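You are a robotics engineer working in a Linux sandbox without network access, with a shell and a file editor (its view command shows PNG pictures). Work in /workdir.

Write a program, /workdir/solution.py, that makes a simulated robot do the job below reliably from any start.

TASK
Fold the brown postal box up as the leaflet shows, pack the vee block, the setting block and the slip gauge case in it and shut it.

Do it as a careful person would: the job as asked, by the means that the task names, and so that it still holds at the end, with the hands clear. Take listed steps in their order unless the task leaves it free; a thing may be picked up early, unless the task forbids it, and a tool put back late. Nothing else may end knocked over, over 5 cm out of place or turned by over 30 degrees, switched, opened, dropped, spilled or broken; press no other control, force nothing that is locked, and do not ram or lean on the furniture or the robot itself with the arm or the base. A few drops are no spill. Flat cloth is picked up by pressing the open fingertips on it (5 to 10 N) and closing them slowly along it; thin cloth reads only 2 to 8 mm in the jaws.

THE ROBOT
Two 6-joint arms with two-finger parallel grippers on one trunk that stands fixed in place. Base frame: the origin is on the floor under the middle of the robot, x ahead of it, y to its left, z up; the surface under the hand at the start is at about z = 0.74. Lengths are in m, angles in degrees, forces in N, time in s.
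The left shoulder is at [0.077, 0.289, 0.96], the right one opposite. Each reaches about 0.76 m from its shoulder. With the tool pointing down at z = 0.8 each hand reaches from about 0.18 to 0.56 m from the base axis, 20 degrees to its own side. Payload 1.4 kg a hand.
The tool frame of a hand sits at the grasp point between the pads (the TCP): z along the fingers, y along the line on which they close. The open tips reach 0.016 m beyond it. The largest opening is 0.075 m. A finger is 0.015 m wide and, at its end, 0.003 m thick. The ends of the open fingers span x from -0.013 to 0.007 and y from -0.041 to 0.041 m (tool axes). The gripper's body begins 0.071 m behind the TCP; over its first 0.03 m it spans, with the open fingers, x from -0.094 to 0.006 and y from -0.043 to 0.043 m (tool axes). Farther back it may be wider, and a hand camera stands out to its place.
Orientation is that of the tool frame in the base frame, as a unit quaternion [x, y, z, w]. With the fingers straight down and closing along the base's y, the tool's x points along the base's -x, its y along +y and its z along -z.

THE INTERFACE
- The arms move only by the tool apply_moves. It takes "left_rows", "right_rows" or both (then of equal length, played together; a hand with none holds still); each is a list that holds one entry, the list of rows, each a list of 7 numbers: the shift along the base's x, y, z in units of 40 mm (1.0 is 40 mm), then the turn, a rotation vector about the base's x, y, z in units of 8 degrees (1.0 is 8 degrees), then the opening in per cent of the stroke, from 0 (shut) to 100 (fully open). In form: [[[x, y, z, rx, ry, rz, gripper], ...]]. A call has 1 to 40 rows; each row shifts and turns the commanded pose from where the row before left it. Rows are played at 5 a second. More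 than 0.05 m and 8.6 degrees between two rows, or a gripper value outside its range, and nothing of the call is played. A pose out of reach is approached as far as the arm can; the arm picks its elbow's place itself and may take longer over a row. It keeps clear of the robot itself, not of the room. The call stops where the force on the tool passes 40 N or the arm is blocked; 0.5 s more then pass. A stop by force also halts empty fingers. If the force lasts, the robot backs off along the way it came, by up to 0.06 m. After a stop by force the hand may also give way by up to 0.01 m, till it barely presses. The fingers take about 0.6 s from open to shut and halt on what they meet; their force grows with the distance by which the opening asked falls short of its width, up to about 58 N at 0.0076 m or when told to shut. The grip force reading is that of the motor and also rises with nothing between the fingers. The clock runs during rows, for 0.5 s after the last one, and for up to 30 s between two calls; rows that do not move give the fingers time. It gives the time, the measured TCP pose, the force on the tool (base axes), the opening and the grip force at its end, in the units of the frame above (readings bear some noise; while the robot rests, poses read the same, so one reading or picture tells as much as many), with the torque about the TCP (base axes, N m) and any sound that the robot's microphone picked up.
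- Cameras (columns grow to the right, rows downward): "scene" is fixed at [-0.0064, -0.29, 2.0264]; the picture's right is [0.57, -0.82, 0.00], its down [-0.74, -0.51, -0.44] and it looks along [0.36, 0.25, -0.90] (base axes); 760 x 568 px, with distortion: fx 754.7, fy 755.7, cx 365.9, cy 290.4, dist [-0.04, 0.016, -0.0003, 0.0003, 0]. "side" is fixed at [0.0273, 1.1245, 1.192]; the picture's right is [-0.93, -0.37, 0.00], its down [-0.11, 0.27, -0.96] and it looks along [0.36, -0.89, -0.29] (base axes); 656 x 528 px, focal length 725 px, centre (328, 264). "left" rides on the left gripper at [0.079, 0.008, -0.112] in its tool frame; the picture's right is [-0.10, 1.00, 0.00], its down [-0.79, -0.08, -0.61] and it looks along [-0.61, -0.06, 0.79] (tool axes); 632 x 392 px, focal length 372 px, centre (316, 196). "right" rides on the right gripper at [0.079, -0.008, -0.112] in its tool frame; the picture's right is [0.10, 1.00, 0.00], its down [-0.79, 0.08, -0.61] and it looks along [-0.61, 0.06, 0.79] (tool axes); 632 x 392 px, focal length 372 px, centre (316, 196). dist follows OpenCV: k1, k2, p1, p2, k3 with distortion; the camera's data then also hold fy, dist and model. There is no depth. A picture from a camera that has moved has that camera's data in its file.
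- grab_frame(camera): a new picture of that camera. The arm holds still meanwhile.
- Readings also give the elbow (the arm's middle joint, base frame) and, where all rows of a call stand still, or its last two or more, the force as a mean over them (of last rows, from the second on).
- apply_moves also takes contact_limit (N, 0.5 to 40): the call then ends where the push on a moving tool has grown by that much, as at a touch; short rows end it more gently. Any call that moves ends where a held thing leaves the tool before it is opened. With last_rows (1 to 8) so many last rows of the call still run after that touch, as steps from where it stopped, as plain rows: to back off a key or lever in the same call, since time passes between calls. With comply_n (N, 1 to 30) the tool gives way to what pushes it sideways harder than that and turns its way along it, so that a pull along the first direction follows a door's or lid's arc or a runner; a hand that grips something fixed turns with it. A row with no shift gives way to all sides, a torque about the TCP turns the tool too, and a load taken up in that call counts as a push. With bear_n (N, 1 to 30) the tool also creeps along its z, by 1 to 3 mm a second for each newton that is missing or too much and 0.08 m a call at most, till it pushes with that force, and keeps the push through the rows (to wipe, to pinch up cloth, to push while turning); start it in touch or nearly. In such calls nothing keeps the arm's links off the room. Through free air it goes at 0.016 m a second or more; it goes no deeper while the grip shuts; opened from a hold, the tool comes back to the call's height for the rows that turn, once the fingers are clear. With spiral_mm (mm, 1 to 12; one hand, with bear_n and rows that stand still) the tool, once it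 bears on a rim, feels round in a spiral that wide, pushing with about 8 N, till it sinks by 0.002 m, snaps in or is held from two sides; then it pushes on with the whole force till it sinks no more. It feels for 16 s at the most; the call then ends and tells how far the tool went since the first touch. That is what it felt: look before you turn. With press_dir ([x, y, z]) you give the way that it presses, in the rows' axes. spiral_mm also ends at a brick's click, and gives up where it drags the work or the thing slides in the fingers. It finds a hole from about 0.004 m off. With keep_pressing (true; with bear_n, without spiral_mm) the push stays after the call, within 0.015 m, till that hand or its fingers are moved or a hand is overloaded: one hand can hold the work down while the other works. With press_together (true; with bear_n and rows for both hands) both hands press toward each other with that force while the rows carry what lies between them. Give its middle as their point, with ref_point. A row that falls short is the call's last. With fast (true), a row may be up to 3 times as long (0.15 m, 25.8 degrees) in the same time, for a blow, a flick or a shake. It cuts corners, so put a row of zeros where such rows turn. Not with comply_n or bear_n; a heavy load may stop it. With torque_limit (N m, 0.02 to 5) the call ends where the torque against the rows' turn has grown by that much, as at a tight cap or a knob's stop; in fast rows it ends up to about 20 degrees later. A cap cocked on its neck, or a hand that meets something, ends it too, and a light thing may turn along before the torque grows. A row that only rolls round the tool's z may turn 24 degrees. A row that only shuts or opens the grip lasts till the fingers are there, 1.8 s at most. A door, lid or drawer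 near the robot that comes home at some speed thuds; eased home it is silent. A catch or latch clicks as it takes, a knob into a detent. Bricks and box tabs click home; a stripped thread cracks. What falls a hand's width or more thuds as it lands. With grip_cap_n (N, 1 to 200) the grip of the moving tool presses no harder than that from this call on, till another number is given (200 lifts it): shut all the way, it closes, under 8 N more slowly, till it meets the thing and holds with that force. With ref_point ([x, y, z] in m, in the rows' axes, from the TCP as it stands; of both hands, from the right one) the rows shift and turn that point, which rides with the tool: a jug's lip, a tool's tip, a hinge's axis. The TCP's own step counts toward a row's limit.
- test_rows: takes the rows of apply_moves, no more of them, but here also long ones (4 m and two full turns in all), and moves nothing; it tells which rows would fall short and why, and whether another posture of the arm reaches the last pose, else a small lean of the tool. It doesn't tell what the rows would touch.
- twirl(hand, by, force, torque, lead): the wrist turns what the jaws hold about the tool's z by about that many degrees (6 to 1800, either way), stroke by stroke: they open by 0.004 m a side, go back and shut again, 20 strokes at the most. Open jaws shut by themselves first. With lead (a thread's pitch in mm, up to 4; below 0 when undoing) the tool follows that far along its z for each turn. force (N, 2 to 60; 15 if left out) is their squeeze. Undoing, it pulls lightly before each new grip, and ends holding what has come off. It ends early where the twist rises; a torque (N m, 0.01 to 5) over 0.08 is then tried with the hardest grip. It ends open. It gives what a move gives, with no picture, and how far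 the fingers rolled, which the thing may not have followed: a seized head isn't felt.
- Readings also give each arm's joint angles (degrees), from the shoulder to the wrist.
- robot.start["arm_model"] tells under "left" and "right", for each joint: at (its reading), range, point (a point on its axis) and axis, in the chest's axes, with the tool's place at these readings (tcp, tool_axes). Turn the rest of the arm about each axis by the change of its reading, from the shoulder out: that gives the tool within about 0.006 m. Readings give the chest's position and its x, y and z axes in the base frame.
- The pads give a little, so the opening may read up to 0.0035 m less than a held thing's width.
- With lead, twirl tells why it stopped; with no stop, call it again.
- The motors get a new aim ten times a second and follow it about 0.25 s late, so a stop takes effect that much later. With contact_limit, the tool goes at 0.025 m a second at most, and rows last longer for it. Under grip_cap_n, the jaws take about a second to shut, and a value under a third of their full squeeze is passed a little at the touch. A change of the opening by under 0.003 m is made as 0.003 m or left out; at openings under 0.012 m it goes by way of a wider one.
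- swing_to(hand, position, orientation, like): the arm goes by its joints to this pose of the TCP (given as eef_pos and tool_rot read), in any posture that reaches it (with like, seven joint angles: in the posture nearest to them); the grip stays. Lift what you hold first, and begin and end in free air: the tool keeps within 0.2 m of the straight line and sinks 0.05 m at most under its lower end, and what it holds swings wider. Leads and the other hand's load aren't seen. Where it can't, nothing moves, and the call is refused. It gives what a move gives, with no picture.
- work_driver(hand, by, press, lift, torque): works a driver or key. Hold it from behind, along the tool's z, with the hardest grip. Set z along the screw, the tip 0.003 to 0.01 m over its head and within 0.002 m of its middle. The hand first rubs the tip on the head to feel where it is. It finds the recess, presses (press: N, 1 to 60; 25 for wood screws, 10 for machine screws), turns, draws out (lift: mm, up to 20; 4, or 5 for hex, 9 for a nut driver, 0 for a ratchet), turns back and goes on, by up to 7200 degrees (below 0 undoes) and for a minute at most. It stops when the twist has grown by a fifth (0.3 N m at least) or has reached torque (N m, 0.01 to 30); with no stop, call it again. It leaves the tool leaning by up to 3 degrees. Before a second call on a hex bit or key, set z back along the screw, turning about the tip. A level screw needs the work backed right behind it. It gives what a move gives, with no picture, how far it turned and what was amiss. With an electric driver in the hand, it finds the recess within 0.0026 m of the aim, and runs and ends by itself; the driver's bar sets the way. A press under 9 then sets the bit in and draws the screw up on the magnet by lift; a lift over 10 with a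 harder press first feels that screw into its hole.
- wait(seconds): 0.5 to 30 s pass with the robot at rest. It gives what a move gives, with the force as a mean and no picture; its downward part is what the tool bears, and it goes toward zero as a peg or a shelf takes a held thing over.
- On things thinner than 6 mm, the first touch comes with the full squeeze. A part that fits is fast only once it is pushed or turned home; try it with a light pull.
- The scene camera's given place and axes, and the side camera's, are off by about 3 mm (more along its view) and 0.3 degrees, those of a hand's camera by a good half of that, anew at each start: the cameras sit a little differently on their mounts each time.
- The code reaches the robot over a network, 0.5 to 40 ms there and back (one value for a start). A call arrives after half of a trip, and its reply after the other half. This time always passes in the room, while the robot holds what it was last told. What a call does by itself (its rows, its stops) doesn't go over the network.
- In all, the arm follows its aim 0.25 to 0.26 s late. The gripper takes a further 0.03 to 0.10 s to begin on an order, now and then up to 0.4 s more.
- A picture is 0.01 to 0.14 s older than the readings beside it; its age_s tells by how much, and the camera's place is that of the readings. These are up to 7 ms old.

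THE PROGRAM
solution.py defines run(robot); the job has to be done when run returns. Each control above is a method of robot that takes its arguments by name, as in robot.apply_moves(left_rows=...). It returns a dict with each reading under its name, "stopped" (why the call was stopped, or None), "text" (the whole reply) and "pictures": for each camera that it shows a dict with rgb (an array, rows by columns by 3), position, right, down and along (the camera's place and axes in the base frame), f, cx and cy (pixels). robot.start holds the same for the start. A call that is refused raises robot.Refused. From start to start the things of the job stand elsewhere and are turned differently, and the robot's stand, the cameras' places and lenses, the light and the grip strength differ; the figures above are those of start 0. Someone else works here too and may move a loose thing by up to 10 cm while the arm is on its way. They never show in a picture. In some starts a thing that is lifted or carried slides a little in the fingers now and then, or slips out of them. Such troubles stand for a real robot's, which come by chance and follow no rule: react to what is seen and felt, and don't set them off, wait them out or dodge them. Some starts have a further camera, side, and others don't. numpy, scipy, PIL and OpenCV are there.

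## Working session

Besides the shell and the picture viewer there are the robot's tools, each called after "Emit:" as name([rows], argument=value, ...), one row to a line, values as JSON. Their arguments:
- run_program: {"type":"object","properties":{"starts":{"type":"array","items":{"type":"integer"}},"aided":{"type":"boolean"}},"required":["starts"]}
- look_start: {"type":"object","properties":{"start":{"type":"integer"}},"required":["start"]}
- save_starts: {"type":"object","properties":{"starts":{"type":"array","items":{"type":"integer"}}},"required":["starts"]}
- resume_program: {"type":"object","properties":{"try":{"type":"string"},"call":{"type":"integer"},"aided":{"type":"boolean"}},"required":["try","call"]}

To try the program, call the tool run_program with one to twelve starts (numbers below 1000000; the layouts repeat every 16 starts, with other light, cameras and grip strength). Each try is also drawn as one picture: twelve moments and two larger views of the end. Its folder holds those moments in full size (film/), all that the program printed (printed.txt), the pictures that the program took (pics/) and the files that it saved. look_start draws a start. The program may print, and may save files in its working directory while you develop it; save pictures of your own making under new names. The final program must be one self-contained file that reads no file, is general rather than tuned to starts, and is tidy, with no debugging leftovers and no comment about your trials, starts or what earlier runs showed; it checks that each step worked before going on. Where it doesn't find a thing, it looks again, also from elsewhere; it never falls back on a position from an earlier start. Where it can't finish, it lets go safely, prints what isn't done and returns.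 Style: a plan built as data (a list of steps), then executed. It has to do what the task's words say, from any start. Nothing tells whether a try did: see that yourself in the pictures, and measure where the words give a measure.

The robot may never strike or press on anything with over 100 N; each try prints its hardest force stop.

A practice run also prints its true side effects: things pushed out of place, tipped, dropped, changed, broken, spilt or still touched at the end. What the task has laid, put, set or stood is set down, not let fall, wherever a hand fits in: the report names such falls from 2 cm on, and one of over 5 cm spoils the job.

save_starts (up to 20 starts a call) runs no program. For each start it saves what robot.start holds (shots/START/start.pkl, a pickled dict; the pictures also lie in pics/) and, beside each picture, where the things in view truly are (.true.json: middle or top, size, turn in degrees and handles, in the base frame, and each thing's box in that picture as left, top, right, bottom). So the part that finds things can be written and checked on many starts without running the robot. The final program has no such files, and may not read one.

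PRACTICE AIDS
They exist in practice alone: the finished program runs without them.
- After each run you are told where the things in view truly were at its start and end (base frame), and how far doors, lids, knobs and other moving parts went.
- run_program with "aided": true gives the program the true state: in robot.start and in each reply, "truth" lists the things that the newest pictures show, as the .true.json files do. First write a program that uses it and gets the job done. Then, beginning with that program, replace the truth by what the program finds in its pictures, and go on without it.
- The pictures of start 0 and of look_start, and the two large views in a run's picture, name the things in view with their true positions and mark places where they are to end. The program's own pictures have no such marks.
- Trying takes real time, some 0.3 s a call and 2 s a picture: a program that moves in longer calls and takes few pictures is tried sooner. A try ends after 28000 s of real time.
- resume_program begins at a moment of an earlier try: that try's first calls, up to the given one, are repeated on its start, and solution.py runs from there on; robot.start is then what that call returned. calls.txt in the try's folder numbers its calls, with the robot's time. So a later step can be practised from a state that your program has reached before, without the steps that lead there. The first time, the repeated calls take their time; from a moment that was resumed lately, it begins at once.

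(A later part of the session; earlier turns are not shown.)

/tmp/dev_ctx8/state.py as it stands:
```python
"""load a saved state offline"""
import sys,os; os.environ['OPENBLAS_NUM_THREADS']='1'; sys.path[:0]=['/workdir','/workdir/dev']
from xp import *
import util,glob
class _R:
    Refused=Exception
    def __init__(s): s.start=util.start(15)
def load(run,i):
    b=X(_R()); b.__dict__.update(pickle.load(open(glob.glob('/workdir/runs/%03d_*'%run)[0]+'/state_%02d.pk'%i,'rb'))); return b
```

```bash
cd /workdir && cat dev/job.py
```

```text
from moves import *

SPOT = np.array([0.40, 0.07])
ELBOW_ROOM = 0.34
PACKING_YAW = -14
HANDY = (0.52, -0.12, 0.4)
SEARCH = [(0.55, -0.2), (0.6, 0.05), (0.4, -0.3), (0.7, -0.3), (0.4, 0.1), (0.45, 0.35)]


def cheapest(cost, places, count):
    """The indices of so many cheap places, not too near each other."""
    for _ in range(count):
        i = cost.argmin()
        yield i
        cost = cost + 4 * np.exp(-np.square(places - places[i]).sum(1) / 3)
        cost[i] = np.inf


class Packer(Body):
    """Keeps track of the box and the items, and brings them where the hands can work on them."""

    def __init__(self, robot):
        super().__init__(robot)
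        self.leaflet, self.places, self.ready, self.attempts = None, {}, False, Counter()
        self.shapes, self.handled = {name: [item] for name, item in ITEMS.items()}, None

    def item(self, name):
        """An item in the shape that it most likely shows: flat, or on edge after a fall."""
        return self.shapes[name][0]

    def pose(self):
        return self.world.x[self.world.at['box']].copy()

    def loose(self):
        return [name for name in ITEMS if self.places[name][3] == 0]

    def packed(self, name):
        """Whether an item lies flat in its own place in the box, clear of where the wings and the flap go."""
        corners = put(relative(frame_at(*self.places[name]), self.world.box()), ITEMS[name].corners())[:, :2]
        return block_gaps(np.array(ITEMS[name].cell), 1000 * corners).max() == 0 and not self.item(name).on_edge()

    def gaze(self, hand, place, roll=0, distance=0.3):
        here = relative((np.eye(3), np.zeros(3)), self.world.box())
        options = gazes(np.r_[place, TABLE_Z], distance, roll)
        choice = self.choose([(cost, [key.within(here)]) for cost, (key,) in options], hands=[hand])
        if choice.room > 0:
            self.travel(hand, options[choice.index][1][0])
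        return self.view(hand)

    def search(self, place):
        hand = 'left' if place[1] > 0.06 else 'right'
        self.park(other(hand))
        return self.gaze(hand, place, 30 * ((self.failures + 1) % 3 - 1))

    def survey(self):
        """Find the table, the leaflet, the blank and the items, and learn the arms' errors from views of the blank."""
        views = [self.view('scene', self.robot.start)] if self.reply is self.robot.start else []
        for hand in sorted(HANDS, key=lambda hand: -abs(self.measured(hand).tip[1])):
            self.park(hand)
        views += [self.view(camera) for camera in ('scene', *HANDS)]
        for view in views[-2:]:
            self.world.fit_mount(view)
        self.map_room(views)
        places = iter(SEARCH)
        while (pose := find_blank(views, self.world.table)) is None:
            if (place := next(places, None)) is None:
                raise Trouble('the blank is not in sight')
            views.insert(0, self.search(place))
        self.world.reset(self.world.at['box'], pose, [0.008, 0.008, rad(3)])
        self.world.fit(views[-3:-2])
        self.park_both()
        for hand in HANDS:
            for roll in (-50, 50, 0):
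                views.append(self.gaze(hand, self.pose()[:2], roll))
                self.world.fit(views[-1:])
            self.park(hand)
        self.map_room(views)
        self.inspect(self.state(), self.state())
        self.locate(*ITEMS)
        self.ready = True

    def map_room(self, views):
        for view in views:
            self.world.aim(view)
        self.world.table = find_table(views)
        self.bounds = outline([*self.world.table, *[foot + ELBOW_ROOM * Rz(a)[:2, 0] for foot in self.feet() for a in range(0, 360, 30)]])
        self.leaflet = find_leaflet(views, self.world.table)
        self.avoid(self.places)

    def avoid(self, names):
        """Keep the arms off the leaflet and these items."""
        self.blocks = {name: (*frame_at(*self.places[name]), self.item(name).bounds()) for name in names}
        if self.leaflet:
            self.blocks['leaflet'] = self.leaflet

    def hide_leaflet(self, view):
        if self.leaflet:
            corners = block_corners(*self.leaflet)
            view.hide(np.linspace(corners[:, None], corners, 17).reshape(-1, 3))

    def spot_items(self, view):
        """Note where the view shows items, on the table or in the box, and tell which it shows."""
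        def allowed(place):
            if self.leaflet:
                R, t, bounds = self.leaflet
                if block_gaps(bounds, (np.linspace([*place, TABLE_Z], [*place, 1], 12) - t) @ R).min() < 0.025:
                    return False
            return inside(self.world.table, place) > 0 or level(place)

        def level(place):
            return CARD * (inside(HULLS[0], relative(frame_at(*place, 0), self.world.box())[1][:2]) > 0)
        self.hide_leaflet(view)
        found = find_items(view, self.shapes, allowed, level, self.places)
        for name, (place, item) in found.items():
            self.places[name] = place
            self.shapes[name].sort(key=lambda shape: shape != item)
        return set(found)

    def locate(self, *names):
        self.park_both()
        seen = self.spot_items(self.view('scene'))
        for place in [self.places[name][:2] for name in names if name in self.places and name not in seen] + SEARCH:
            if seen >= set(names):
                break
            seen |= self.spot_items(self.search(place))
        self.avoid(self.places)
        self.park_both()
        if not seen >= set(names):
            raise Trouble(f'the {(set(names) - seen).pop()} is not in sight')

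    def park_both(self):
        for hand in HANDS:
            self.park(hand)

    def box_view(self, camera):
        view = self.view(camera)
        for name, place in self.places.items():
            view.hide(put(frame_at(*place), 1.2 * self.item(name).corners()))
        self.hide_leaflet(view)
        return view

    def measure(self, before, after, lost):
        self.park_both()
        views = [self.box_view(camera) for camera in CAMERAS]
        state = measure_box(views, self.world.table, before, after, lost)
        self.world.doubt(state, 0.003, np.where(state != before, 5, 1)[3:])
        if self.world.fit(views, 0.08 + lost * min(0.04 * (self.failures + 1), 0.16)):
            return True
        self.world.doubt(np.r_[(state if lost else after)[:3], before[3:]], 0.003, 5)
        return False

    def level(self):
        """Press the empty tray down, in case it has come to rest on its lid. Tells whether that was done."""
        ways = levels(self.world.angles())
        if 20 < self.world.angles()['back'] < 70 and len(self.loose()) == len(ITEMS):
            choice = self.choose(ways)
            if choice.room > 0:
                self.travel(choice.hand, ways[choice.index][1][0].within(self.world.box()))
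                self.perform(choice.hand, ways[choice.index][1])
                return True
        return False

    def inspect(self, before, after):
        """Measure the box after work that was to take it from one state to another."""
        for lost in (False, True):
            if self.measure(before, after, lost) or (self.level() and self.measure(before, after, lost)):
                return
        raise Trouble('the box does not look as it should')

    def sight(self, hand, item=None):
        """Look from close by, and check that the box or the item is still where it was."""
        if item is None:
            self.world.doubt(self.state(), 0.002, 2)
            if not self.world.fit([self.box_view(hand)], 0.12 + 0.05 * self.failures):
                raise Trouble('the box has been moved')
            return
        was, shape = self.places[item], self.item(item)
        if item not in self.spot_items(self.view(hand)):
            raise Trouble(f'the {item} is gone from its place')
        if self.item(item) != shape:
            raise Trouble(f'the {item} lies on another face')
        now = self.places[item]
        now[2] -= shape.period() * round((now[2] - was[2]) / shape.period())
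        if math.dist(now[:2], was[:2]) > (0.035 if self.failures else 0.02) or abs(now[2] - was[2]) > rad(12):
            raise Trouble(f'the {item} has been moved')

    def gripped(self, hand):
        least, most = self.item(self.handled).span()
        if not least < self.arms[hand].opening < most:
            raise Trouble(f'the {self.handled} is not in the fingers')
        self.laden = self.laden or self.wanted(hand)

    def set_down(self, hand):
        self.gripped(hand)
        self.laden, self.shapes[self.handled] = None, [ITEMS[self.handled]]

    def work(self, ways, choice, item=None, outcome=None):
        """Hold the box if the choice asks for it, look, and do the thing; `ways` gives the options for the state as known."""
        if choice.room <= 0:
            raise Trouble('the hands have no room')
        hand, idle = choice.hand, other(choice.hand)
        if choice.hold:
            self.travel(idle, choice.hold[0].within(self.world.box()))
            self.perform(idle, choice.hold[1:])
        self.travel(hand, ways()[choice.index][1][0].within(self.world.box()))
        self.sight(hand, item)
        self.handled = item
        self.perform(hand, ways()[choice.index][1])
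        self.handled = None
        if outcome is not None:
            self.world.x[:len(outcome)] = outcome
        self.park(hand)
        self.perform(idle, choice.hold[-2::-1])
        self.park(idle)

    def let_go(self):
        """Put back what is held, and take both hands clear. An item that was being handled may have tipped."""
        if name := self.handled:
            self.shapes[name], self.handled = [ITEMS[name], ITEMS[name].tipped()], None
        for hand in [hand for hand in (self.mover, other(self.mover)) if self.arms[hand].key is not LOOKOUTS[hand]]:
            if self.laden and self.arms[hand].opening > 0.012:
                here, taken = self.measured(hand), self.laden
                with suppress(Trouble):
                    self.follow(hand, [taken._replace(tip=np.r_[key.tip[:2], taken.tip[2] + 0.055], R=key.R) for key in (here, taken)])
                with suppress(Trouble):
                    q = self.joints(hand, [self.measured(hand).but(shift=-depth * UP) for depth in range(0, 70, 4)])[0]
                    self.play(hand, [(angles, 0) for angles in q], contact_limit=8)
            self.laden = None
            with suppress(Trouble):
                here = self.measured(hand).but(min(1000 * self.arms[hand].opening + 14, 75), pause=3)
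                self.follow(hand, [here, here.but(back=30, shift=25 * UP)])
            with suppress(Trouble):
                self.park(hand)
        self.park_both()

    def state(self, pose=None, **creases):
        angles = {**self.world.angles(), **creases}
        return np.r_[self.pose() if pose is None else pose, rad([angles[name] for name in CREASES])]

    def strain(self, poses):
        """How badly places suit the box: by overhang, and by nearness to the chest, the items and the leaflet."""
        def at(points):
            turned = (points[:, 0] + 1j * points[:, 1]) * np.exp(1j * poses[:, 2:])
            return np.stack([turned.real + poses[:, :1], turned.imag + poses[:, 1:2], points[:, 2] + 0 * turned.real], -1)
        corners = at(np.vstack(slabs((0, 0, 0), self.world.angles())))
        base, ears = (inside(self.world.table, at(SLABS[0] * scale)[..., :2]).min(1) for scale in (1, [1.3, 1.7, 1]))
        cost = 30 * ramp(base, 0.015, -0.07) + 6 * ramp(ears, 0.025, -0.06) + 20 * ramp(block_gaps(CHEST, corners).min(1), 0.005, 0)
        placed = fold(self.world.angles())
        edges = at(np.array([put(placed[NAMES[i]], point) for i, point in zip(EDGE_PANEL[::4], EDGE_POINT[::4])]) + TABLE_Z * UP)
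        for name in self.loose():
            cost += 3 * ramp(np.linalg.norm(edges[..., :2] - self.places[name][:2], axis=-1).min(1), 0.085, 0.06)
        if self.leaflet:
            R, t, bounds = self.leaflet
            gap = block_gaps(bounds, (edges - t) @ R).min(1)
            cost += 3 * ramp(gap, 0.06, 0.025) + 30 * ramp(gap, 0.025, 0)
        return cost

    def station(self, yaws, judge, heeded=ITEMS):
        """Bring the box where `judge` finds the hands room, turned near one of these yaws. Returns the choice there."""
        for moves in range(5):
            now, angles = self.pose(), self.world.angles()
            handles = [name for name in ('side-', 'side+') if angles[name] > 40] or [
                name for name in CREASES if 'ear' in name and angles[name] > 45]
            turn = min((rad(yaw) - wrap(now[2] - rad(45)) - rad(45) for yaw in yaws), key=abs) if handles else 0
            far = abs(turn) > rad(95)
            goal = now[2] + (turn / 2 if far else turn)
            poses = np.vstack([now, list(product(SPOT[0] + np.arange(-4, 9, 2) / 100, SPOT[1] + np.arange(-14, 13, 2) / 100,
                                                 goal + rad(np.arange(-32, 33, 8) if handles else [0])))])
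            scale = np.array([0.02, 0.04, rad(7)])
            cost = np.abs((poses - [*SPOT, goal]) / scale).sum(1) + np.maximum(self.strain(poses), self.strain((poses + now) / 2))
            cost[0] += 99 if far else -3 - 3 * moves
            tried = []
            for i in cheapest(cost, poses / scale, 10):
                self.avoid(heeded if i == 0 else ())
                choice = judge(frame_at(*poses[i]))
                worth = choice.merit + (0 if i else 3 + 5 * moves)
                tried.append((worth - cost[i] / 2, i, choice))
                if far or worth >= 100:
                    break
            _, i, choice = max(tried)
            self.avoid(self.places)
            if i == 0:
                return choice
            self.move_box(poses[i], handles)
        raise Trouble('the box finds no place to be worked on')

    def move_box(self, goal, handles):
        """Slide the box to a goal, or as far towards it as a hand can."""
        def by_grip(goal):
            return slides(self.world.angles(), handles, self.pose(), goal)

        def by_touch(goal):
            return draws(1000 * relative(frame_at(*goal), self.world.box())[1])
        now = self.pose()
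        self.clear(np.linspace(now, goal, 12))
        self.avoid(self.loose())
        load = {name: relative(frame_at(*place), self.world.box()) for name, place in self.places.items() if place[3]}
        grips, touches = [(by_grip, goal), (by_grip, (now + goal) / 2)], [(by_touch, np.r_[goal[:2], now[2]])]
        for how, goal in grips * bool(handles) + touches * (not load):
            choice = self.choose(how(goal))
            if choice.room > 0:
                break
        before, after = self.state(), self.state(goal)
        self.work(partial(how, goal), choice, outcome=after)
        for name, (R, t) in load.items():
            self.places[name] = np.r_[put(self.world.box(), t)[:2], goal[2] + unspin(R)[2], CARD]
        self.avoid(self.places)
        self.inspect(before, after)

    def distances(self, sweep, points, names=NAMES):
        """How far points on the table are from the box at any of these places."""
        placed = fold({**self.world.angles(), **ajar(0)})
        points = np.insert(points, 2, TABLE_Z, -1)
        return np.min([panel_gaps(placed, (points - t) @ R, names) for R, t in (frame_at(*pose) for pose in sweep)], axis=0)

    def clear(self, sweep):
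        """Set aside the items that the box would come near."""
        later = [(*SPOT, yaw) for yaw in rad(np.arange(-60, 31, 15))]

        def gap(name, poses):
            return self.distances(poses, block_corners(*self.blocks[name])[:, :2]).min()
        for moved in range(8):
            self.locate(*self.loose())
            near = [name for name in self.loose() if gap(name, sweep[2:]) < min(0.03 - 0.003 * moved, gap(name, sweep[:1]))]
            if not near:
                return
            try:
                self.set_aside(min(near, key=lambda name: self.places[name][1]), sweep, later, 9)
            except Trouble:
                self.let_go()
        raise Trouble('the items stay in the way')

    def burdens(self, name, points, sweep, later, need):
        """How badly places suit an item, and at what height it has to be carried to each."""
        start = self.places[name][:2]
        others = np.array([place[:2] for key, place in self.places.items() if key != name])
        between = np.linspace(start + 0 * points, points, 9)[1:]
        passing = np.linalg.norm(between[..., None, :] - others, axis=-1).min(-1)
        crossing, by_lid = (self.distances([self.pose()], between, names).min(0) for names in (NAMES, ['back', 'lid']))
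        way, edge = np.linalg.norm(points - start, axis=1), inside(self.world.table, points)
        left, right = cdist(self.feet(), points)
        reach = right - 0.3 * np.maximum(right - left, 0)
        cost = (need * ramp(reach, 0.49, 0.78) + 99 * ramp(reach, 0.66, 0.8) + 6 * ramp(edge, 0.075, 0.04) + 99 * (edge < 0.045)
                + 45 * ramp(self.distances(sweep, points), 0.09, 0) + 12 * ramp(self.distances(later, points), 0.1, 0)
                + 30 * ramp(passing[-1], 0.1, 0.04) + 4 * ramp(passing.min(0), 0.08, 0.05) + 10 * ramp(crossing, 0.03, 0)
                + 99 * ramp(by_lid, 0.045, 0.02) * (self.world.angles()['back'] > 7) + way / 0.08 + 2 * self.failures * ramp(way, 0.06, 0))
        if self.leaflet:
            R, t, bounds = self.leaflet
            above = np.concatenate([np.insert(between, 2, TABLE_Z + height, -1) for height in (0, 0.12)])
            cost += 40 * ramp(block_gaps(bounds, (above - t) @ R).min(0), 0.1, 0.02)
        return cost, np.select([crossing < 0.03, passing.min(0) < 0.078], [48, 33], 8)

    def shifts(self, name, *wishes):
        """Better places for an item, the best first, each with the ways to carry it there, or else to push it."""
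        def local(pose):
            return relative(frame_at(*pose), self.world.box())

        def by_grip(goal, rise):
            return hands_over(self.item(name), local(self.places[name]), local(goal), rise, (0, -18, 18))

        def by_push(turn, stroke, foot):
            return nudges(self.item(name), local(self.places[name]), turn, stroke, deg(bearing(place[:2] - foot) - place[2]))
        place, grid = self.places[name], GROUND[::4, 60::4].reshape(-1, 3)[:, :2]
        feet = sorted(self.feet(), key=partial(math.dist, place[:2] - [0, 0.1]))
        for foot in feet:
            points = grid[np.abs(np.linalg.norm(grid - foot, axis=1) - 0.47) < 0.18]
            cost, rise = self.burdens(name, points, *wishes)
            for i, towards in product(cheapest(cost, points / 0.03, 8), (self.feet()[1], foot)):
                if cost[i] < 99:
                    yield points[i], partial(by_grip, (*points[i], bearing(points[i] - towards)), rise[i])
        turns, strokes = np.array([(0, 0), *product(range(0, 360, 15), (35, 70, 110))]).T
        points = place[:2] + np.c_[np.cos(place[2] + rad(turns)), np.sin(place[2] + rad(turns))] * strokes[:, None] / 1000
        cost, rise = self.burdens(name, points, *wishes)
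        gain = (cost[0] - cost) * (rise < 40) * (1 - 0.5 * np.abs(np.sin(rad(2 * turns))))
        for i, foot in product(np.argsort(-gain)[:np.sum(gain > 0)], feet):
            if cdist([points[i], place[:2] - 0.035 * unit(points[i] - place[:2])], [foot]).max() < 0.75:
                yield points[i], partial(by_push, turns[i], strokes[i], foot)

    def set_aside(self, name, sweep, later, need):
        """Lay an item flat, clear of the box's sweeps and of the other items, and within easy reach as far as there is need."""
        self.avoid(set(self.places) - {name})
        for goal, ways in self.shifts(name, sweep, later, need):
            choice = self.choose(ways(), touch=())
            if choice.room >= 2:
                self.work(ways, choice, name)
                self.places[name][:2] = goal
                return self.inspect(self.state(), self.state())
        raise Trouble(f'the {name} is out of reach')


class Survey(NamedTuple):
    what: str
    leaves: dict = {}
    relies: tuple = ()
    tries: int = 3
    vital: bool = True

    def done(self, packer):
        return packer.ready

    def do(self, packer):
        packer.survey()


class Fold(NamedTuple):
    """Work on creases: how, with the box turned how, held where, the angles that it leaves, and those that it must."""
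    what: str
    ways: Callable
    yaws: tuple
    pin: Callable
    leaves: dict
    needs: Callable
    lying: dict = {}
    relies: tuple = ()
    tries: int = 8
    vital: bool = True

    def done(self, packer):
        return self.needs(packer.world.angles())

    def do(self, packer):
        def ways():
            return self.ways(packer.world.angles())
        holds = self.pin and self.pin()
        choice = packer.station(self.yaws, lambda frame: packer.choose(ways(), holds, frame=frame, angles=self.lying))
        before, after = packer.state(), packer.state(**self.leaves)
        packer.work(ways, choice, outcome=after)
        packer.inspect(before, after)


class Lock(Fold):
    def done(self, packer):
        return packer.attempts[self.what] >= (1 if packer.heard.count('click') >= 2 else 4) and super().done(packer)


class Fetch(NamedTuple):
    what: str
    name: str
    leaves: dict = {}
    relies: tuple = ()
    tries: int = 8
    vital: bool = False

    def done(self, packer):
        return math.dist(packer.places[self.name][:2], packer.feet()[1]) < 0.685

    def do(self, packer):
        packer.locate(self.name)
        packer.set_aside(self.name, [packer.pose()], [(*SPOT, rad(PACKING_YAW))], 45)
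        packer.locate(self.name)


class Pack(NamedTuple):
    what: str
    name: str
    leaves: dict = {}
    relies: tuple = ()
    tries: int = 14
    vital: bool = True

    def done(self, packer):
        return packer.packed(self.name)

    def do(self, packer):
        def ways():
            return packs(ITEMS[self.name], relative(frame_at(*packer.places[self.name]), packer.world.box()))

        def judge(frame):
            return min(packer.choose(options, frame=frame, angles=ajar(0), touch=touch) for options, touch in (
                (shuts(packer.world.angles()), NAMES), (packs(ITEMS['slip gauge case'], relative(frame_at(*HANDY), frame)), ())))
        if len(packer.loose()) == len(ITEMS) and not packer.failures:
            packer.station([PACKING_YAW], judge, ())
        packer.locate(self.name)
        for heeded in (ITEMS, packer.loose()):
            packer.avoid(set(heeded) - {self.name})
            choice = packer.choose(ways(), touch=() if self.name in packer.loose() else NAMES)
            if choice.room >= 3 and not packer.item(self.name).on_edge():
                break
        else:
            return packer.set_aside(self.name, [packer.pose()], [packer.pose()], 45)
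        packer.work(ways, choice, self.name)
        packer.places[self.name] = np.r_[put(packer.world.box(), ITEMS[self.name].slot())[:2], packer.pose()[2], CARD]
        packer.inspect(packer.state(), packer.state())
        packer.locate(self.name)


def side_steps(ear):
    side, (u, v) = PANELS[ear][0], np.sign(HINGES[ear][0][:2])
    ears = [name for name in CREASES if PANELS[name][0] == side]
    yaws = (-55, 125)
    lift = Fold(f'lift the {ear}', partial(lifts, ear), yaws,
                partial(pins, u * np.r_[30, 60, 100], -v * np.r_[20, 55, 95], (97 * u, -50 * v), 20),
                {ear: 66}, lambda a: a[ear] > 45 or a[side] > 35)
    return [
        lift,
        Fold(f'haul the {side} up', partial(hauls, ear), yaws, partial(pins, (0, -40 * u), (-50, 0, 50), (-40 * u, 60 * v), 22),
             {ear: -7, side: 53}, lambda a: a[side] > 35 and a[ear] < 15, relies=[lift]),
        Fold(f'fold the {side} over', partial(rakes, side, 38, 44, 145), yaws, None, {side: 72}, lambda a: a[side] > 62),
        Fold(f'crease the {side}', partial(rakes, side, 38, 58, 175), yaws, None,
             {side: 89, **dict.fromkeys(ears, -25)}, lambda a: a[side] > 84)]


def ear_step(ear, yaw):
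    u, v = np.sign(HINGES[ear][0][:2])
    pin = partial(pins, -u * np.r_[0, 25, 50], -v * np.r_[35, 10, -15], (0, 0), 12)
    return Fold(f'turn the {ear} in', partial(crimps, ear), (yaw,), pin, {ear: 87}, lambda a: a[ear] > 79)


PIN_BACK = partial(pins, (-20, 0, 20), (15, 30, 45), (0, 25), 16)
PIN_FRONT = partial(pins, (-30, 0, 30), (-35, -10), (0, -10), 14)
EARS = [ear_step('back ear-', -24), ear_step('back ear+', -24), ear_step('front ear-', 24), ear_step('front ear+', 24)]
SQUARE = [Fold(f'square the {side} up', partial(squares, side), (15,), None, {side: 88}, lambda a, side=side: a[side] > 85,
               tries=4, vital=False) for side in ('side-', 'side+')]
FRONT = [
    Fold('bend the front up', partial(rocks, 'front', 50), (15,), None, {'front': 15}, lambda a: a['front'] > 7),
    Fold('raise the front', raises, (15,), PIN_BACK, wall(47, 3, 0), lambda a: a['front'] > 30),
    *SQUARE,
    Fold('bend its top over', bends, (15,), PIN_BACK, wall(50, 54, 24), lambda a: a['top'] + a['inner'] > 60,
         wall(90, 90, 90), SQUARE),
    Fold('roll the inner wall over', tucks, (15,), partial(pins, (-20, 0, 20), (40, 60, 88), (0, 25), 16), TRAY,
         lambda a: a['front'] > 80, TRAY, EARS)]
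LID = [
    *[Fold(f'turn the {wing} in', partial(rolls, wing), (20,), PIN_FRONT, {wing: 68}, lambda a, wing=wing: a[wing] > 45, ajar(0))
      for wing in ('wing-', 'wing+')],
    Fold('turn the flap in', partial(rolls, 'flap'), (15,), None, {'flap': 63, 'back': 33, 'lid': 1}, lambda a: a['flap'] > 52, ajar(0)),
    *[Fold(f'crease the {wing}', partial(rakes, wing, 30, 43, 175), (15,), None, {wing: 94}, lambda a, wing=wing: a[wing] > 86, ajar(0))
      for wing in ('wing-', 'wing+')]]
PLAN = [
    Survey('find the blank and the items'),
    *side_steps('back ear-'),
    *side_steps('front ear+'),
    *EARS,
    *FRONT,
    Lock('press its tabs home', presses, (15,), None, TRAY, lambda a: a['front'] > 80, relies=FRONT),
    *[Fetch(f'bring the {name} within reach', name) for name in ITEMS],
    Fold('bend the back up', partial(rocks, 'back', 60), (15,), None, {'back': 20}, lambda a: a['back'] > 7),
    Fold('raise the back and the lid', hoists, (18,), PIN_FRONT, {'back': 42, 'lid': 4}, lambda a: a['back'] + a['lid'] > 30),
    *LID,
    *[Pack(f'pack the {name}', name) for name in ITEMS],
    Fold('shut the lid', shuts, (PACKING_YAW,), None, {'back': 87, 'lid': 96, 'flap': 84},
         lambda a: a['back'] > 78 and a['back'] + a['lid'] > 171, ajar(0), LID),
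]


def attempt(packer, step):
    troubles = Trouble, packer.robot.Refused
    packer.failures = packer.attempts[step.what]
    packer.attempts[step.what] += 1
    before = {name: packer.world.angles()[name] for name in step.leaves}
    try:
        step.do(packer)
    except troubles as trouble:
        print(f'{step.what}: {trouble}')
        with suppress(*troubles):
            packer.let_go()
            if packer.ready:
                packer.inspect(packer.state(**before), packer.state(**step.leaves))


def execute(packer, plan):
    """Do each step until it is seen to be done; before a new try, mend what it relies on. Returns the steps that are left."""
    for i, step in enumerate(plan):
        while not step.done(packer) and packer.attempts[step.what] < step.tries:
            if packer.attempts[step.what]:
                execute(packer, step.relies)
            attempt(packer, step)
        if step.vital and not step.done(packer):
            return plan[i:]
    return []


def run(robot):
    for step in execute(Packer(robot), PLAN):
        print('not done:', step.what)
```

```bash
cd /workdir && cat dev/finding.py; cat dev/evsteel.py dev/evcol.py
```

```text
from shape import *

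CELL = 0.004
GROUND = np.stack(np.meshgrid(np.arange(0, 1.1, CELL), np.arange(-0.7, 0.8, CELL), [TABLE_Z]), -1)[:, :, 0]
PATCH = np.stack(np.meshgrid(*[np.arange(-78, 79) * CELL] * 2), -1)


def from_above(views, layer):
    """What the views show of a layer on the table's plane, as a map; zero where nothing is seen."""
    total, weight = 0, 0.01
    for view in views:
        pixels = view.project(GROUND).astype(np.float32)
        seen = cv2.remap(view.clear, pixels, None, cv2.INTER_LINEAR) * ((GROUND - view.t) @ view.R[:, 2] > 0.05)
        seen *= (np.linalg.norm(GROUND - view.t, axis=-1) < 0.7) if view.name in HANDS else 8
        total = total + seen * cv2.remap(layer(view).astype(np.float32), pixels, None, cv2.INTER_LINEAR)
        weight = weight + seen
    return total / weight


def matches(ground, pattern):
    """For each turn, how well and at which (x, y, yaw) a pattern over PATCH best fits a map; the best first."""
    found = []
    for yaw in range(-180, 180, 4):
        turn = cv2.getRotationMatrix2D((len(PATCH) // 2,) * 2, -yaw, 1)
        fit = cv2.filter2D(ground, -1, cv2.warpAffine(pattern.astype(np.float32), turn, pattern.shape),
                           borderType=cv2.BORDER_CONSTANT)
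        found.append((fit.max() / np.abs(pattern).sum(), *GROUND.reshape(-1, 3)[fit.argmax(), :2], rad(yaw)))
    return np.array(sorted(found, reverse=True))


def outline(points):
    return cv2.approxPolyDP(cv2.convexHull(np.float32(points)), CELL, True)[:, 0].astype(float)


def find_table(views):
    """The outline of the table's top."""
    green = cv2.morphologyEx(np.uint8(from_above(views, lambda view: view.table) > 0.5), cv2.MORPH_OPEN, np.ones((7, 7)))
    if green.sum() < 5000:
        raise Trouble('the table is not in sight')
    return outline(GROUND[green > 0][:, :2])


def find_blank(views, table):
    depth = np.max([inside(hull, PATCH) for hull in HULLS], axis=0)
    pattern = np.select([depth > 0.02, depth > -0.001, depth > -0.02], [0.5, 1, -1])
    ground = from_above(views, lambda view: view.card - view.table) * (inside(table, GROUND[..., :2]) > 0)
    fit, *pose = matches(ground, pattern)[0]
    return pose if fit > 0.4 else None


def leaflet_block(x, y, yaw):
    return Rz(deg(yaw)) @ Rx(LEAFLET_LEAN), np.array([x, y, TABLE_Z]), LEAFLET


def find_leaflet(views, table):
    """The leaflet is told by its lower edge: white behind it, the table before and beside it."""
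    def paper(view):
        lighter = view.light - np.average(view.light, weights=view.table + 1e-9)
        return ramp(lighter, -0.3, 0.4) * ramp(view.warm, 0.09, 0.13) * ramp(view.warm, 0.3, 0.25) - view.table

    along, behind = np.abs(PATCH[..., 0]) - LEAFLET[1, 0], PATCH[..., 1]
    pattern = np.select([np.abs(behind) > 0.022, (along < 0) & (behind > 0), along < 0.03], [0, 1, -1])
    likely = matches(from_above(views, paper) * (inside(table, GROUND[..., :2]) > 0), pattern)[:30]
    layers = [paper(view) * view.clear for view in views]

    def cover(pose):
        return sum(view.total(layer, [block_corners(*leaflet_block(*pose))]) for view, layer in zip(views, layers))
    return leaflet_block(*max(likely, key=lambda row: row[0] * cover(row[1:]))[1:]) if likely[0, 0] > 0.3 else None


def item_marks(view, item, distance):
    """The pixels of an item's colour, with labels and holes filled in and thin fringes left out."""
    def disc(width):
        return cv2.getStructuringElement(cv2.MORPH_ELLIPSE, (max(5, int(width * view.f[0] / distance) | 1),) * 2)
    marks = view.colours[item.colour].astype(np.float32)
    if item.colour == 'wood':
        marks = cv2.dilate(cv2.morphologyEx(marks, cv2.MORPH_CLOSE, disc(0.024)), disc(0)) * (1 - view.table)
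    return cv2.morphologyEx(marks, cv2.MORPH_OPEN, disc(0.007))


def fit_item(view, item, place, height):
    """How well, and at which (x, y, yaw, height) near a place, an item fits the view. Its upright faces mirror
    their surroundings, so they need only be dark."""
    marks, faces = item_marks(view, item, math.dist(view.t, [*place, TABLE_Z])) * view.clear, item.faces()
    solids = np.concatenate([faces, faces * [1, 1, 0]], 1)

    def total(layer, pose, parts):
        return view.total(layer, put(frame_at(*pose, height), parts))

    def mean(layer, weight, pose, parts):
        return total(layer * weight, pose, parts) / (total(weight, pose, parts) + 1)
    ground = view.card if height else view.table
    darker = np.log(mean(np.exp(3 * view.light), ground * view.clear, [*place, 0], solids * [3, 3, 1]) + 1) / 3 - view.light
    dark = view.clear * ramp(darker, 0.3, 0.6) * (0.55 - 0.3 * view.table * (item.colour == 'wood'))
    above, beside = 2 * marks - view.clear, 2 * np.maximum(marks, dark) - view.clear
    _, pose = max((climb(lambda pose: total(above, pose, faces) + total(beside, pose, solids), [*place, yaw], [0.006, 0.006, 0.2])
                   for yaw in rad([0, 45, 90, 135])), key=lambda top: top[0])
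    hulls = item.corners()[None], item.corners()[None] * [1.6, 1.6, 1]
    inner, outer = (np.array([cv2.contourArea(view.outline(put(frame_at(*pose, height), hull[0]))) / 256,
                              total(view.clear, pose, hull), total(marks, pose, hull)]) for hull in hulls)
    seen, (_, around, spill) = inner[1] / (inner[0] + 1), (outer - inner) / (outer[0] - inner[0] + 1)
    shade = item.shade * (-0.1 - mean(darker, marks, pose, faces))
    doubt = 0.8 * spill / (around + 0.05) + 0.3 * max(-shade, 0) + max(0.8 - seen, 0) + 0.4 * max(0.7 - around, 0)
    return mean(marks, view.clear, pose, faces) - doubt, np.r_[pose, height]


def find_items(view, shapes, allowed, level, known):
    """Where a view shows items, at allowed places and on what lies there, and in which of their possible shapes.
    Each is likelier where it was known to be, and in its first shape."""
    found = {}
    while True:
        fits = []
        for name, item in [(name, item) for name in shapes if name not in found for item in shapes[name]]:
            marks = item_marks(view, item, 1.4 * (view.t[2] - TABLE_Z))
            _, _, stats, middles = cv2.connectedComponentsWithStats(np.uint8(marks * view.clear > 0.5))
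            for place, size in zip(view.on_table(middles, 0.018)[1:], stats[1:, cv2.CC_STAT_AREA]):
                usual = cv2.contourArea(view.outline(put(frame_at(*place, 0), item.corners()))) / 256
                steep = math.dist(view.t[:2], place) < max(0.3, 1.3 * (view.t[2] - TABLE_Z))
                if 0.25 * usual < size < 3 * usual and steep and allowed(place):
                    fit, pose = fit_item(view, item, place, level(place))
                    fit += 0.15 * (name in known and math.dist(pose[:2], known[name][:2]) < 0.025)
                    fits.append((fit - 0.06 * (item != shapes[name][0]), name, pose, item))
        fit, name, pose, item = max(fits, key=lambda entry: entry[0], default=(0, None, None, None))
        if fit < 0.68:
            return found
        found[name] = pose, item
        view.hide(put(frame_at(*pose), item.corners()))


class Likeness:
    """How well a state of the box explains a view: card within its outline, and each panel evenly lit."""

    def __init__(self, view, table):
        step = max(2, round(view.f[0] / (view.t[2] - TABLE_Z) / 600))
        near = cv2.dilate(np.uint8(view.card * view.clear > 0.5), np.ones((16 * step,) * 2)) * view.clear
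        pixels = np.argwhere(near[::step, ::step])[:, ::-1] * step
        pixels = np.minimum(pixels + np.random.default_rng(0).integers(step, size=pixels.shape), view.size - 1)
        pixels = np.vstack([view.size // 2, pixels])
        self.view, at = view, tuple(pixels.T[::-1])
        self.card, self.light = view.card[at], view.light[at]
        self.evidence = (self.card - view.table[at]) * (inside(table, view.on_table(pixels)) > 0.005)
        keep = (np.abs(self.evidence) > 0.2) | (np.arange(len(pixels)) == 0)
        self.card, self.light, self.evidence = self.card[keep], self.light[keep], self.evidence[keep]
        self.pixels, self.rays = np.float32(np.c_[pixels, np.ones(len(pixels))][keep].T), np.float32(view.rays(pixels[keep]).T)
        self.nearness = lru_cache(200)(self.nearness)

    def nearness(self, slab):
        """Which pixels a panel covers, and one over its distance there."""
        corners = np.frombuffer(slab).reshape(-1, 3)
        hull = np.insert(self.view.outline(corners)[:, 0] / 16, 2, 1, 1)
        covered = np.flatnonzero((np.float32(np.cross(hull, np.roll(hull, -1, 0))) @ self.pixels).min(0) > 0)
        normal, depths = corners[1] - corners[0], (corners - self.view.t) @ self.view.R[:, 2]
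        slant = normal / (normal @ (corners.mean(0) - self.view.t) + 1e-15)
        return covered, np.clip(slant @ self.rays[:, covered], 1 / depths.max(), 1 / depths.min())

    def __call__(self, panels):
        nearest, which = np.zeros(len(self.card)), np.zeros(len(self.card), int)
        for i, corners in enumerate(panels, 1):
            covered, near = self.nearness(corners.tobytes())
            ahead = near > nearest[covered]
            nearest[covered[ahead]], which[covered[ahead]] = near[ahead], i
        level = np.bincount(which, self.card * self.light) / (np.bincount(which, self.card) + 1e-9)
        uneven = 0.8 * ramp(np.abs(self.light - level[which]), 0.12, 0.4)
        return (self.evidence - self.card * uneven) @ (which > 0)


def measure_box(views, table, before, after, lost):
    """The box's (x, y, yaw, creases) that best explain the views, after work that was to take it from one state to another."""
    likenesses, changed = [Likeness(view, table) for view in views], after != before
    changed[:3] = False

    def score(state):
        state = settled(state)
        panels = slabs(state[:3], dict(zip(CREASES, deg(state[3:]))))
        surprise = np.sqrt(np.abs(deg(state - after))[3:] / 5 + 0.2) @ np.where(changed, 1, 4)[3:]
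        sunk = max(TABLE_Z - 0.002 - min(corners[:, 2].min() for corners in panels), 0)
        overbent = np.maximum(np.abs(deg(state[3:]) - 27) - 77, 0).sum()
        turned = np.interp(deg(abs(state[2] - after[2])), [0, 120, 140], [0, 6, 300])
        return sum(likeness(panels) for likeness in likenesses) - 10 * (surprise + overbent + turned) - 30000 * sunk

    def polish(state, free, halvings):
        free = np.flatnonzero(free)
        state = state.copy()

        def part(values):
            state[free] = values
            return score(state)
        top, state[free] = climb(part, state[free], np.r_[0.008, 0.008, 0.06, [0.2] * len(CREASES)][free], halvings)
        return top, state

    def best(states, free, halvings):
        return max((polish(state, free, halvings) for state in states), key=lambda top: top[0])[1]

    def jumped(state, x, y, turn):
        middle = np.vstack(slabs((0, 0, state[2]), dict(zip(CREASES, deg(state[3:]))))).mean(0)
        return np.r_[state[:2] + (middle - Rz(turn) @ middle)[:2] + [x, y], state[2] + rad(turn), state[3:]]

    def mixes(pose):
        change = np.abs(after - before) * changed
        creases = product(*map(np.unique, np.linspace(after, np.where(change >= np.sort(change)[-3], before, after), 5).T[3:]))
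        return sorted((np.r_[pose, mix] for mix in creases), key=score)[-2:]

    place = np.arange(len(after)) < 3
    guesses = np.unique([*np.linspace(before, after, 3), *mixes(after[:3])], axis=0)
    if lost:
        jumps = product(guesses, *[np.linspace(-0.12, 0.12, 5)] * 2, range(-75, 76, 25))
        guesses = sorted((jumped(*jump) for jump in jumps), key=score)[-12:]
    state = best([best([guess], place, 1) for guess in guesses], place | changed, 1)
    state = best([state, *mixes(state[:3]), np.where(place, state, after)], changed, 1)
    state = best([state], place | changed, 3)
    for i in np.flatnonzero(~place):
        state = max([state] + [np.where(np.arange(len(state)) == i, angle, state) for angle in rad(np.arange(-45, 121, 15))], key=score)
    return settled(best([state], place | changed | (np.abs(state - after) > 0.1), 2))
import sys,json; sys.path.insert(0,'/workdir/dev')
from state import *
from PIL import Image
cv2.setNumThreads(1)
def recentre(v):
    near=(np.abs(v.warm-.02)<.1)&(np.abs(v.yellow-.03)<.13)&(v.light>np.log(30))
    return np.array([np.median(v.warm[near]),np.median(v.yellow[near])]) if near.sum()>3000 else np.zeros(2)
def old(w,y): return ramp(w,.08,.12)*ramp(w,.31,.27)
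def new(w,y): return ramp(w-.25*np.maximum(y,0),.08,.12)*ramp(w-.035*ramp(y,.08,.02),.31,.27)
def fits(v,k,T,h):
    c=recentre(v); o=[]
    for f,s in ((old,0),(new,0),(new,1)):
        v.colours['steel']=f(v.warm-s*c[0],v.yellow-s*c[1]); sc,p=fit_item(v,ITEMS[k],T[:2]+[.003,-.003],h); per=ITEMS[k].period()
        o.append((sc*100,1000*math.dist(p[:2],T[:2]),abs(deg((p[2]-T[2]+per/2)%per-per/2))))
    return o,c
def one(r):
    v,W,d=ld(r[0],r[1]); return (*fits(v,r[2],r[3],r[4]),v.cast)
if __name__=='__main__':
    f='/workdir/runs/176_start166/pics/639_right.png'; p=json.load(open(f[:-4]+'.json')); p['rgb']=np.array(Image.open(f).convert('RGB')); o,c=fits(View('right',p),'vee block',np.array([.621,-.125,rad(17)]),0); print('166',*map(ints,o),ints(c*1000))
    from multiprocessing import get_context
    R=[r for i,r in enumerate(pickle.load(open('/tmp/itemviews.pk','rb'))) if 'block' in r[2] and (r[5]<.3 or i%2==0)]
    with get_context('fork').Pool(2) as p: O=p.map(one,R,8)
    A=np.array([o[0] for o in O]); C=np.array([o[1] for o in O]); K=np.array([o[2] for o in O]); print('cast warm',ints(np.percentile(K[:,0]*1000,[0,10,50,90,100])),'shift',ints(np.percentile(C[:,0]*1000,[0,10,50,90,99,100])))
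    key=np.array([('scene' if r[5]>1 else 'far' if r[5]>.3 else 'near')+' box'*bool(r[4]) for r in R])
    for k in sorted(set(key)): B=A[key==k]; print(k,len(B),'score<68',(B[...,0]<68).sum(0),'<85',(B[...,0]<85).sum(0),'pos>9',(B[...,1]>9).sum(0),'yaw>8',(B[...,2]>8).sum(0))
"""collect item views -> /tmp/itemviews.pk and colour samples"""
import sys; sys.path.insert(0,'/workdir/dev')
from state import *
cv2.setNumThreads(1)
def mask(v,P,grow=0):
    m=np.zeros(v.warm.shape,np.uint8); cv2.fillConvexPoly(m,np.int32(v.outline(P)),1,shift=4)
    return (cv2.erode(m,np.ones((grow,grow))) if grow else m)>0
def one(a):
    run,n=a; v,W,d=ld(run,n); o=[]; rng=np.random.default_rng(n)
    for k in ITEMS:
        T=tthing(d['truth'],k)
        if T is None or [t for t in d['truth'] if t['name']==k][0]['centre'][2]>.758: continue
        h=CARD*(math.dist(T[:2],W.x[:2])<.07); F=frame_at(*T,h); P=put(F,ITEMS[k].corners())
        if not ((P-v.t)@v.R[:,2]>.05).all() or v.total(v.clear,[P])<.8*(cv2.contourArea(v.outline(P))/256+1) or math.dist(v.t[:2],T[:2])>max(.3,1.3*(v.t[2]-TABLE_Z)): continue
        top=mask(v,put(F,ITEMS[k].corners()[1::2]*[.6,.6,1])); ring=mask(v,put(F,ITEMS[k].corners()*[1.9,1.9,1]))&(v.clear>0)
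        for j in ITEMS:
            if tthing(d['truth'],j) is not None and math.dist(tthing(d['truth'],j)[:2],T[:2])<.15: ring&=~mask(v,put(frame_at(*tthing(d['truth'],j),h),ITEMS[j].corners()*[1.35,1.35,1.2]))
        def pick(m): A=np.c_[v.warm[m],v.yellow[m]]; return A[rng.integers(len(A),size=60)] if len(A) else np.zeros((0,2))
        o.append((run,n,k,T,h,math.dist(v.t,F[1]),pick(top),pick(ring)))
    return o
if __name__=='__main__':
    from multiprocessing import get_context
    def views(r):
        skip={k for n in insps(r) for k in insp(r,n)['views']}
        return [n for n in (int(f[-6:-3]) for f in sorted(glob.glob(rundir(r)+'/v*.pk'))) if n not in skip and n>=12]
    runs=[tuple(map(int,re.findall(r'\d+',f))) for f in sorted(glob.glob('/workdir/runs/*/log.txt'))]; runs=list({r[1]:r for r in runs if r[0] in (143,148,159,160,163,170)}.values()); print(len(runs))
    with get_context('fork').Pool(2) as p: R=sum(p.map(one,[(r,n) for r in runs for n in views(r)],8),[])
    pickle.dump(R,open('/tmp/itemviews.pk','wb')); print(len(R))
```

```bash
cd /workdir && grep -n "def " dev/motion.py && sed -n '/def perform/,/^    def [a-z]*(/p' dev/motion.py && sed -n '/^def packs/,/^def [a-z_]*(/p;/^def hands_over/,/^def [a-z_]*(/p' dev/moves.py; ls -la /tmp/itemviews.pk
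```

```text
19:    def within(self, frame):
23:    def but(self, opening=None, back=0.0, shift=(0, 0, 0), **changes):
34:def columns(keys, *fields):
39:    def __init__(self, name, start):
45:    def read(self, reply):
52:    def forget(self):
57:    def astray(self):
62:    def friction(self, q):
68:    def row(self, q, opening, longest):
83:    def __init__(self, robot):
91:    def take(self, reply):
97:    def view(self, camera, reply=None):
108:    def feet(self):
111:    def key_at(self, hand, q):
115:    def measured(self, hand):
118:    def wanted(self, hand):
121:    def readings(self, hand, tip, R):
130:    def solve(self, hand, tip, R, push=None):
141:    def joints(self, hand, keys):
144:    def balls(self, hand, q=None, opening=None):
149:    def told_balls(self, hand, q, opening):
154:    def claim(self, hand):
158:    def gaps(self, hand, asked, opening, partner=None, centres=None, box=None, touch=None):
186:    def play(self, hand, way, **options):
206:    def follow(self, hand, keys):
222:    def settle(self, hand):
233:    def trim(self, hand):
244:    def feel(self, hand):
249:    def borne(self, hand):
253:    def pinched(self, hand):
257:    def doubled(self, hand):
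261:    def perform(self, hand, keys):
273:    def route(self, hand, key):
279:        def room(q, opening=opening):
313:    def travel(self, hand, key):
330:    def park(self, hand):
334:    def rate(self, hand, options, box, touch, partner=None):
348:    def choose(self, options, holds=None, hands=HANDS, frame=None, angles=None, touch=NAMES):
385:def arm_gaps(centres, told, partner):
395:def merit(room, cost):
    def perform(self, hand, keys):
        """Go through keys given in the box's frame, and at each note do what it names."""
        part, self.offset = [], np.zeros(3)
        for key, after in zip(keys, [*keys[1:], None]):
            R, t = self.world.box()
            part.append(key.within((R, t + self.offset)))
            if key.note or after is None or after.squeeze != key.squeeze:
                self.follow(hand, part)
                part = []
            if key.note:
                getattr(self, key.note)(hand)

    def route(self, hand, key):
def hands_over(item, lying, goal, rise, skews=(0,)):
    """Take an item that lies at one frame and set it down at another, `rise` mm above the table on the way.
    Jaws that close askew turn it square."""
    def way(camera, lean, turn, quarter, skew):
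        R = Ry(camera * lean) @ hand_axes(-UP, (camera, 0, 0))
        low = pose((8 * R[0, 2], 0, item.size[2] - 15 if item.on_edge() else 4 + 6 * abs(R[0, 2])), R, 0, squeeze=50)
        start, end = (lying[0] @ Rz(quarter + skew), lying[1]), (goal[0] @ Rz(turn), goal[1])
        swing, loose = unspin(end[0] @ start[0].T), min(item.size[0], item.size[1] + 3) + 7
        gate = end[1] + unit(start[1] - end[1]) * min(0.16, 0.8 * math.dist(start[1], end[1]))
        if end[1][2] > CARD / 2 and gate[1] > 0.07:
            gate = np.array([math.copysign(0.16, gate[0]), 0.07, 0])

        def high(share, place, **how):
            return low.but(shift=rise * UP, push=item.weight * UP, **how).within((spin(share * swing) @ start[0], place * [1, 1, 0]))
        above, beside = [loose + 3] * 2 if lying[1][2] > CARD / 2 else [75, 75 if skew else loose + 16]
        take = [over(item, R), low.but(above, shift=28 * UP, note='settle'), low.but(beside), low.but(pause=4, note='gripped')]
        leave = [low.but(push=-2 * UP, pace=0.5, pause=1, note='set_down'), low.but(loose, pause=3), low.but(loose, shift=80 * UP)]
        return 0.15 * abs(lean - 5) + 0.3 * abs(skew) + quarter / 30, [
            *[key.within(start) for key in take], high(0, start[1], note='trim'), high(0.5, (start[1] + gate) / 2),
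            high(1, gate, note='trim'), high(1, end[1], note='trim'), *[key.within(landing(item)).within(end) for key in leave]]
    return variants(way, camera=(-1, 1), lean=range(-25, 46, 5 if len(skews) == 1 else 10), turn=(0, 180),
                    quarter=range(0, 180, round(deg(item.period()))), skew=skews)


def packs(item, start):
def packs(item, start):
    return hands_over(item, start, (np.eye(3), item.slot()), 48)


def nudges(item, start, turn, stroke, bearing):
-rw-r--r-- 1 agent agent 2519480 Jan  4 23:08 /tmp/itemviews.pk
```

```bash
cd /workdir && time timeout 550 python3 dev/evsteel.py
```

```text
166 (57,6,34) (79,9,3) (91,12,1) (25,-17)
cast warm (-239,-172,-128,-83,-6) shift (-6,0,1,3,22,24)
far 83 score<68 [1 1 1] <85 [10 10 10] pos>9 [1 1 1] yaw>8 [0 0 1]
far box 35 score<68 [5 3 3] <85 [8 8 8] pos>9 [4 4 4] yaw>8 [2 2 2]
near 170 score<68 [0 0 0] <85 [2 1 1] pos>9 [10  9  9] yaw>8 [7 7 7]
near box 25 score<68 [6 5 6] <85 [14 13 13] pos>9 [7 7 7] yaw>8 [4 5 5]
scene 340 score<68 [8 8 8] <85 [8 8 8] pos>9 [5 5 7] yaw>8 [1 1 3]
scene box 162 score<68 [6 3 3] <85 [14 14 14] pos>9 [6 7 7] yaw>8 [0 0 0]
real	1m31.252s
user	2m47.197s
sys	0m10.286s
```

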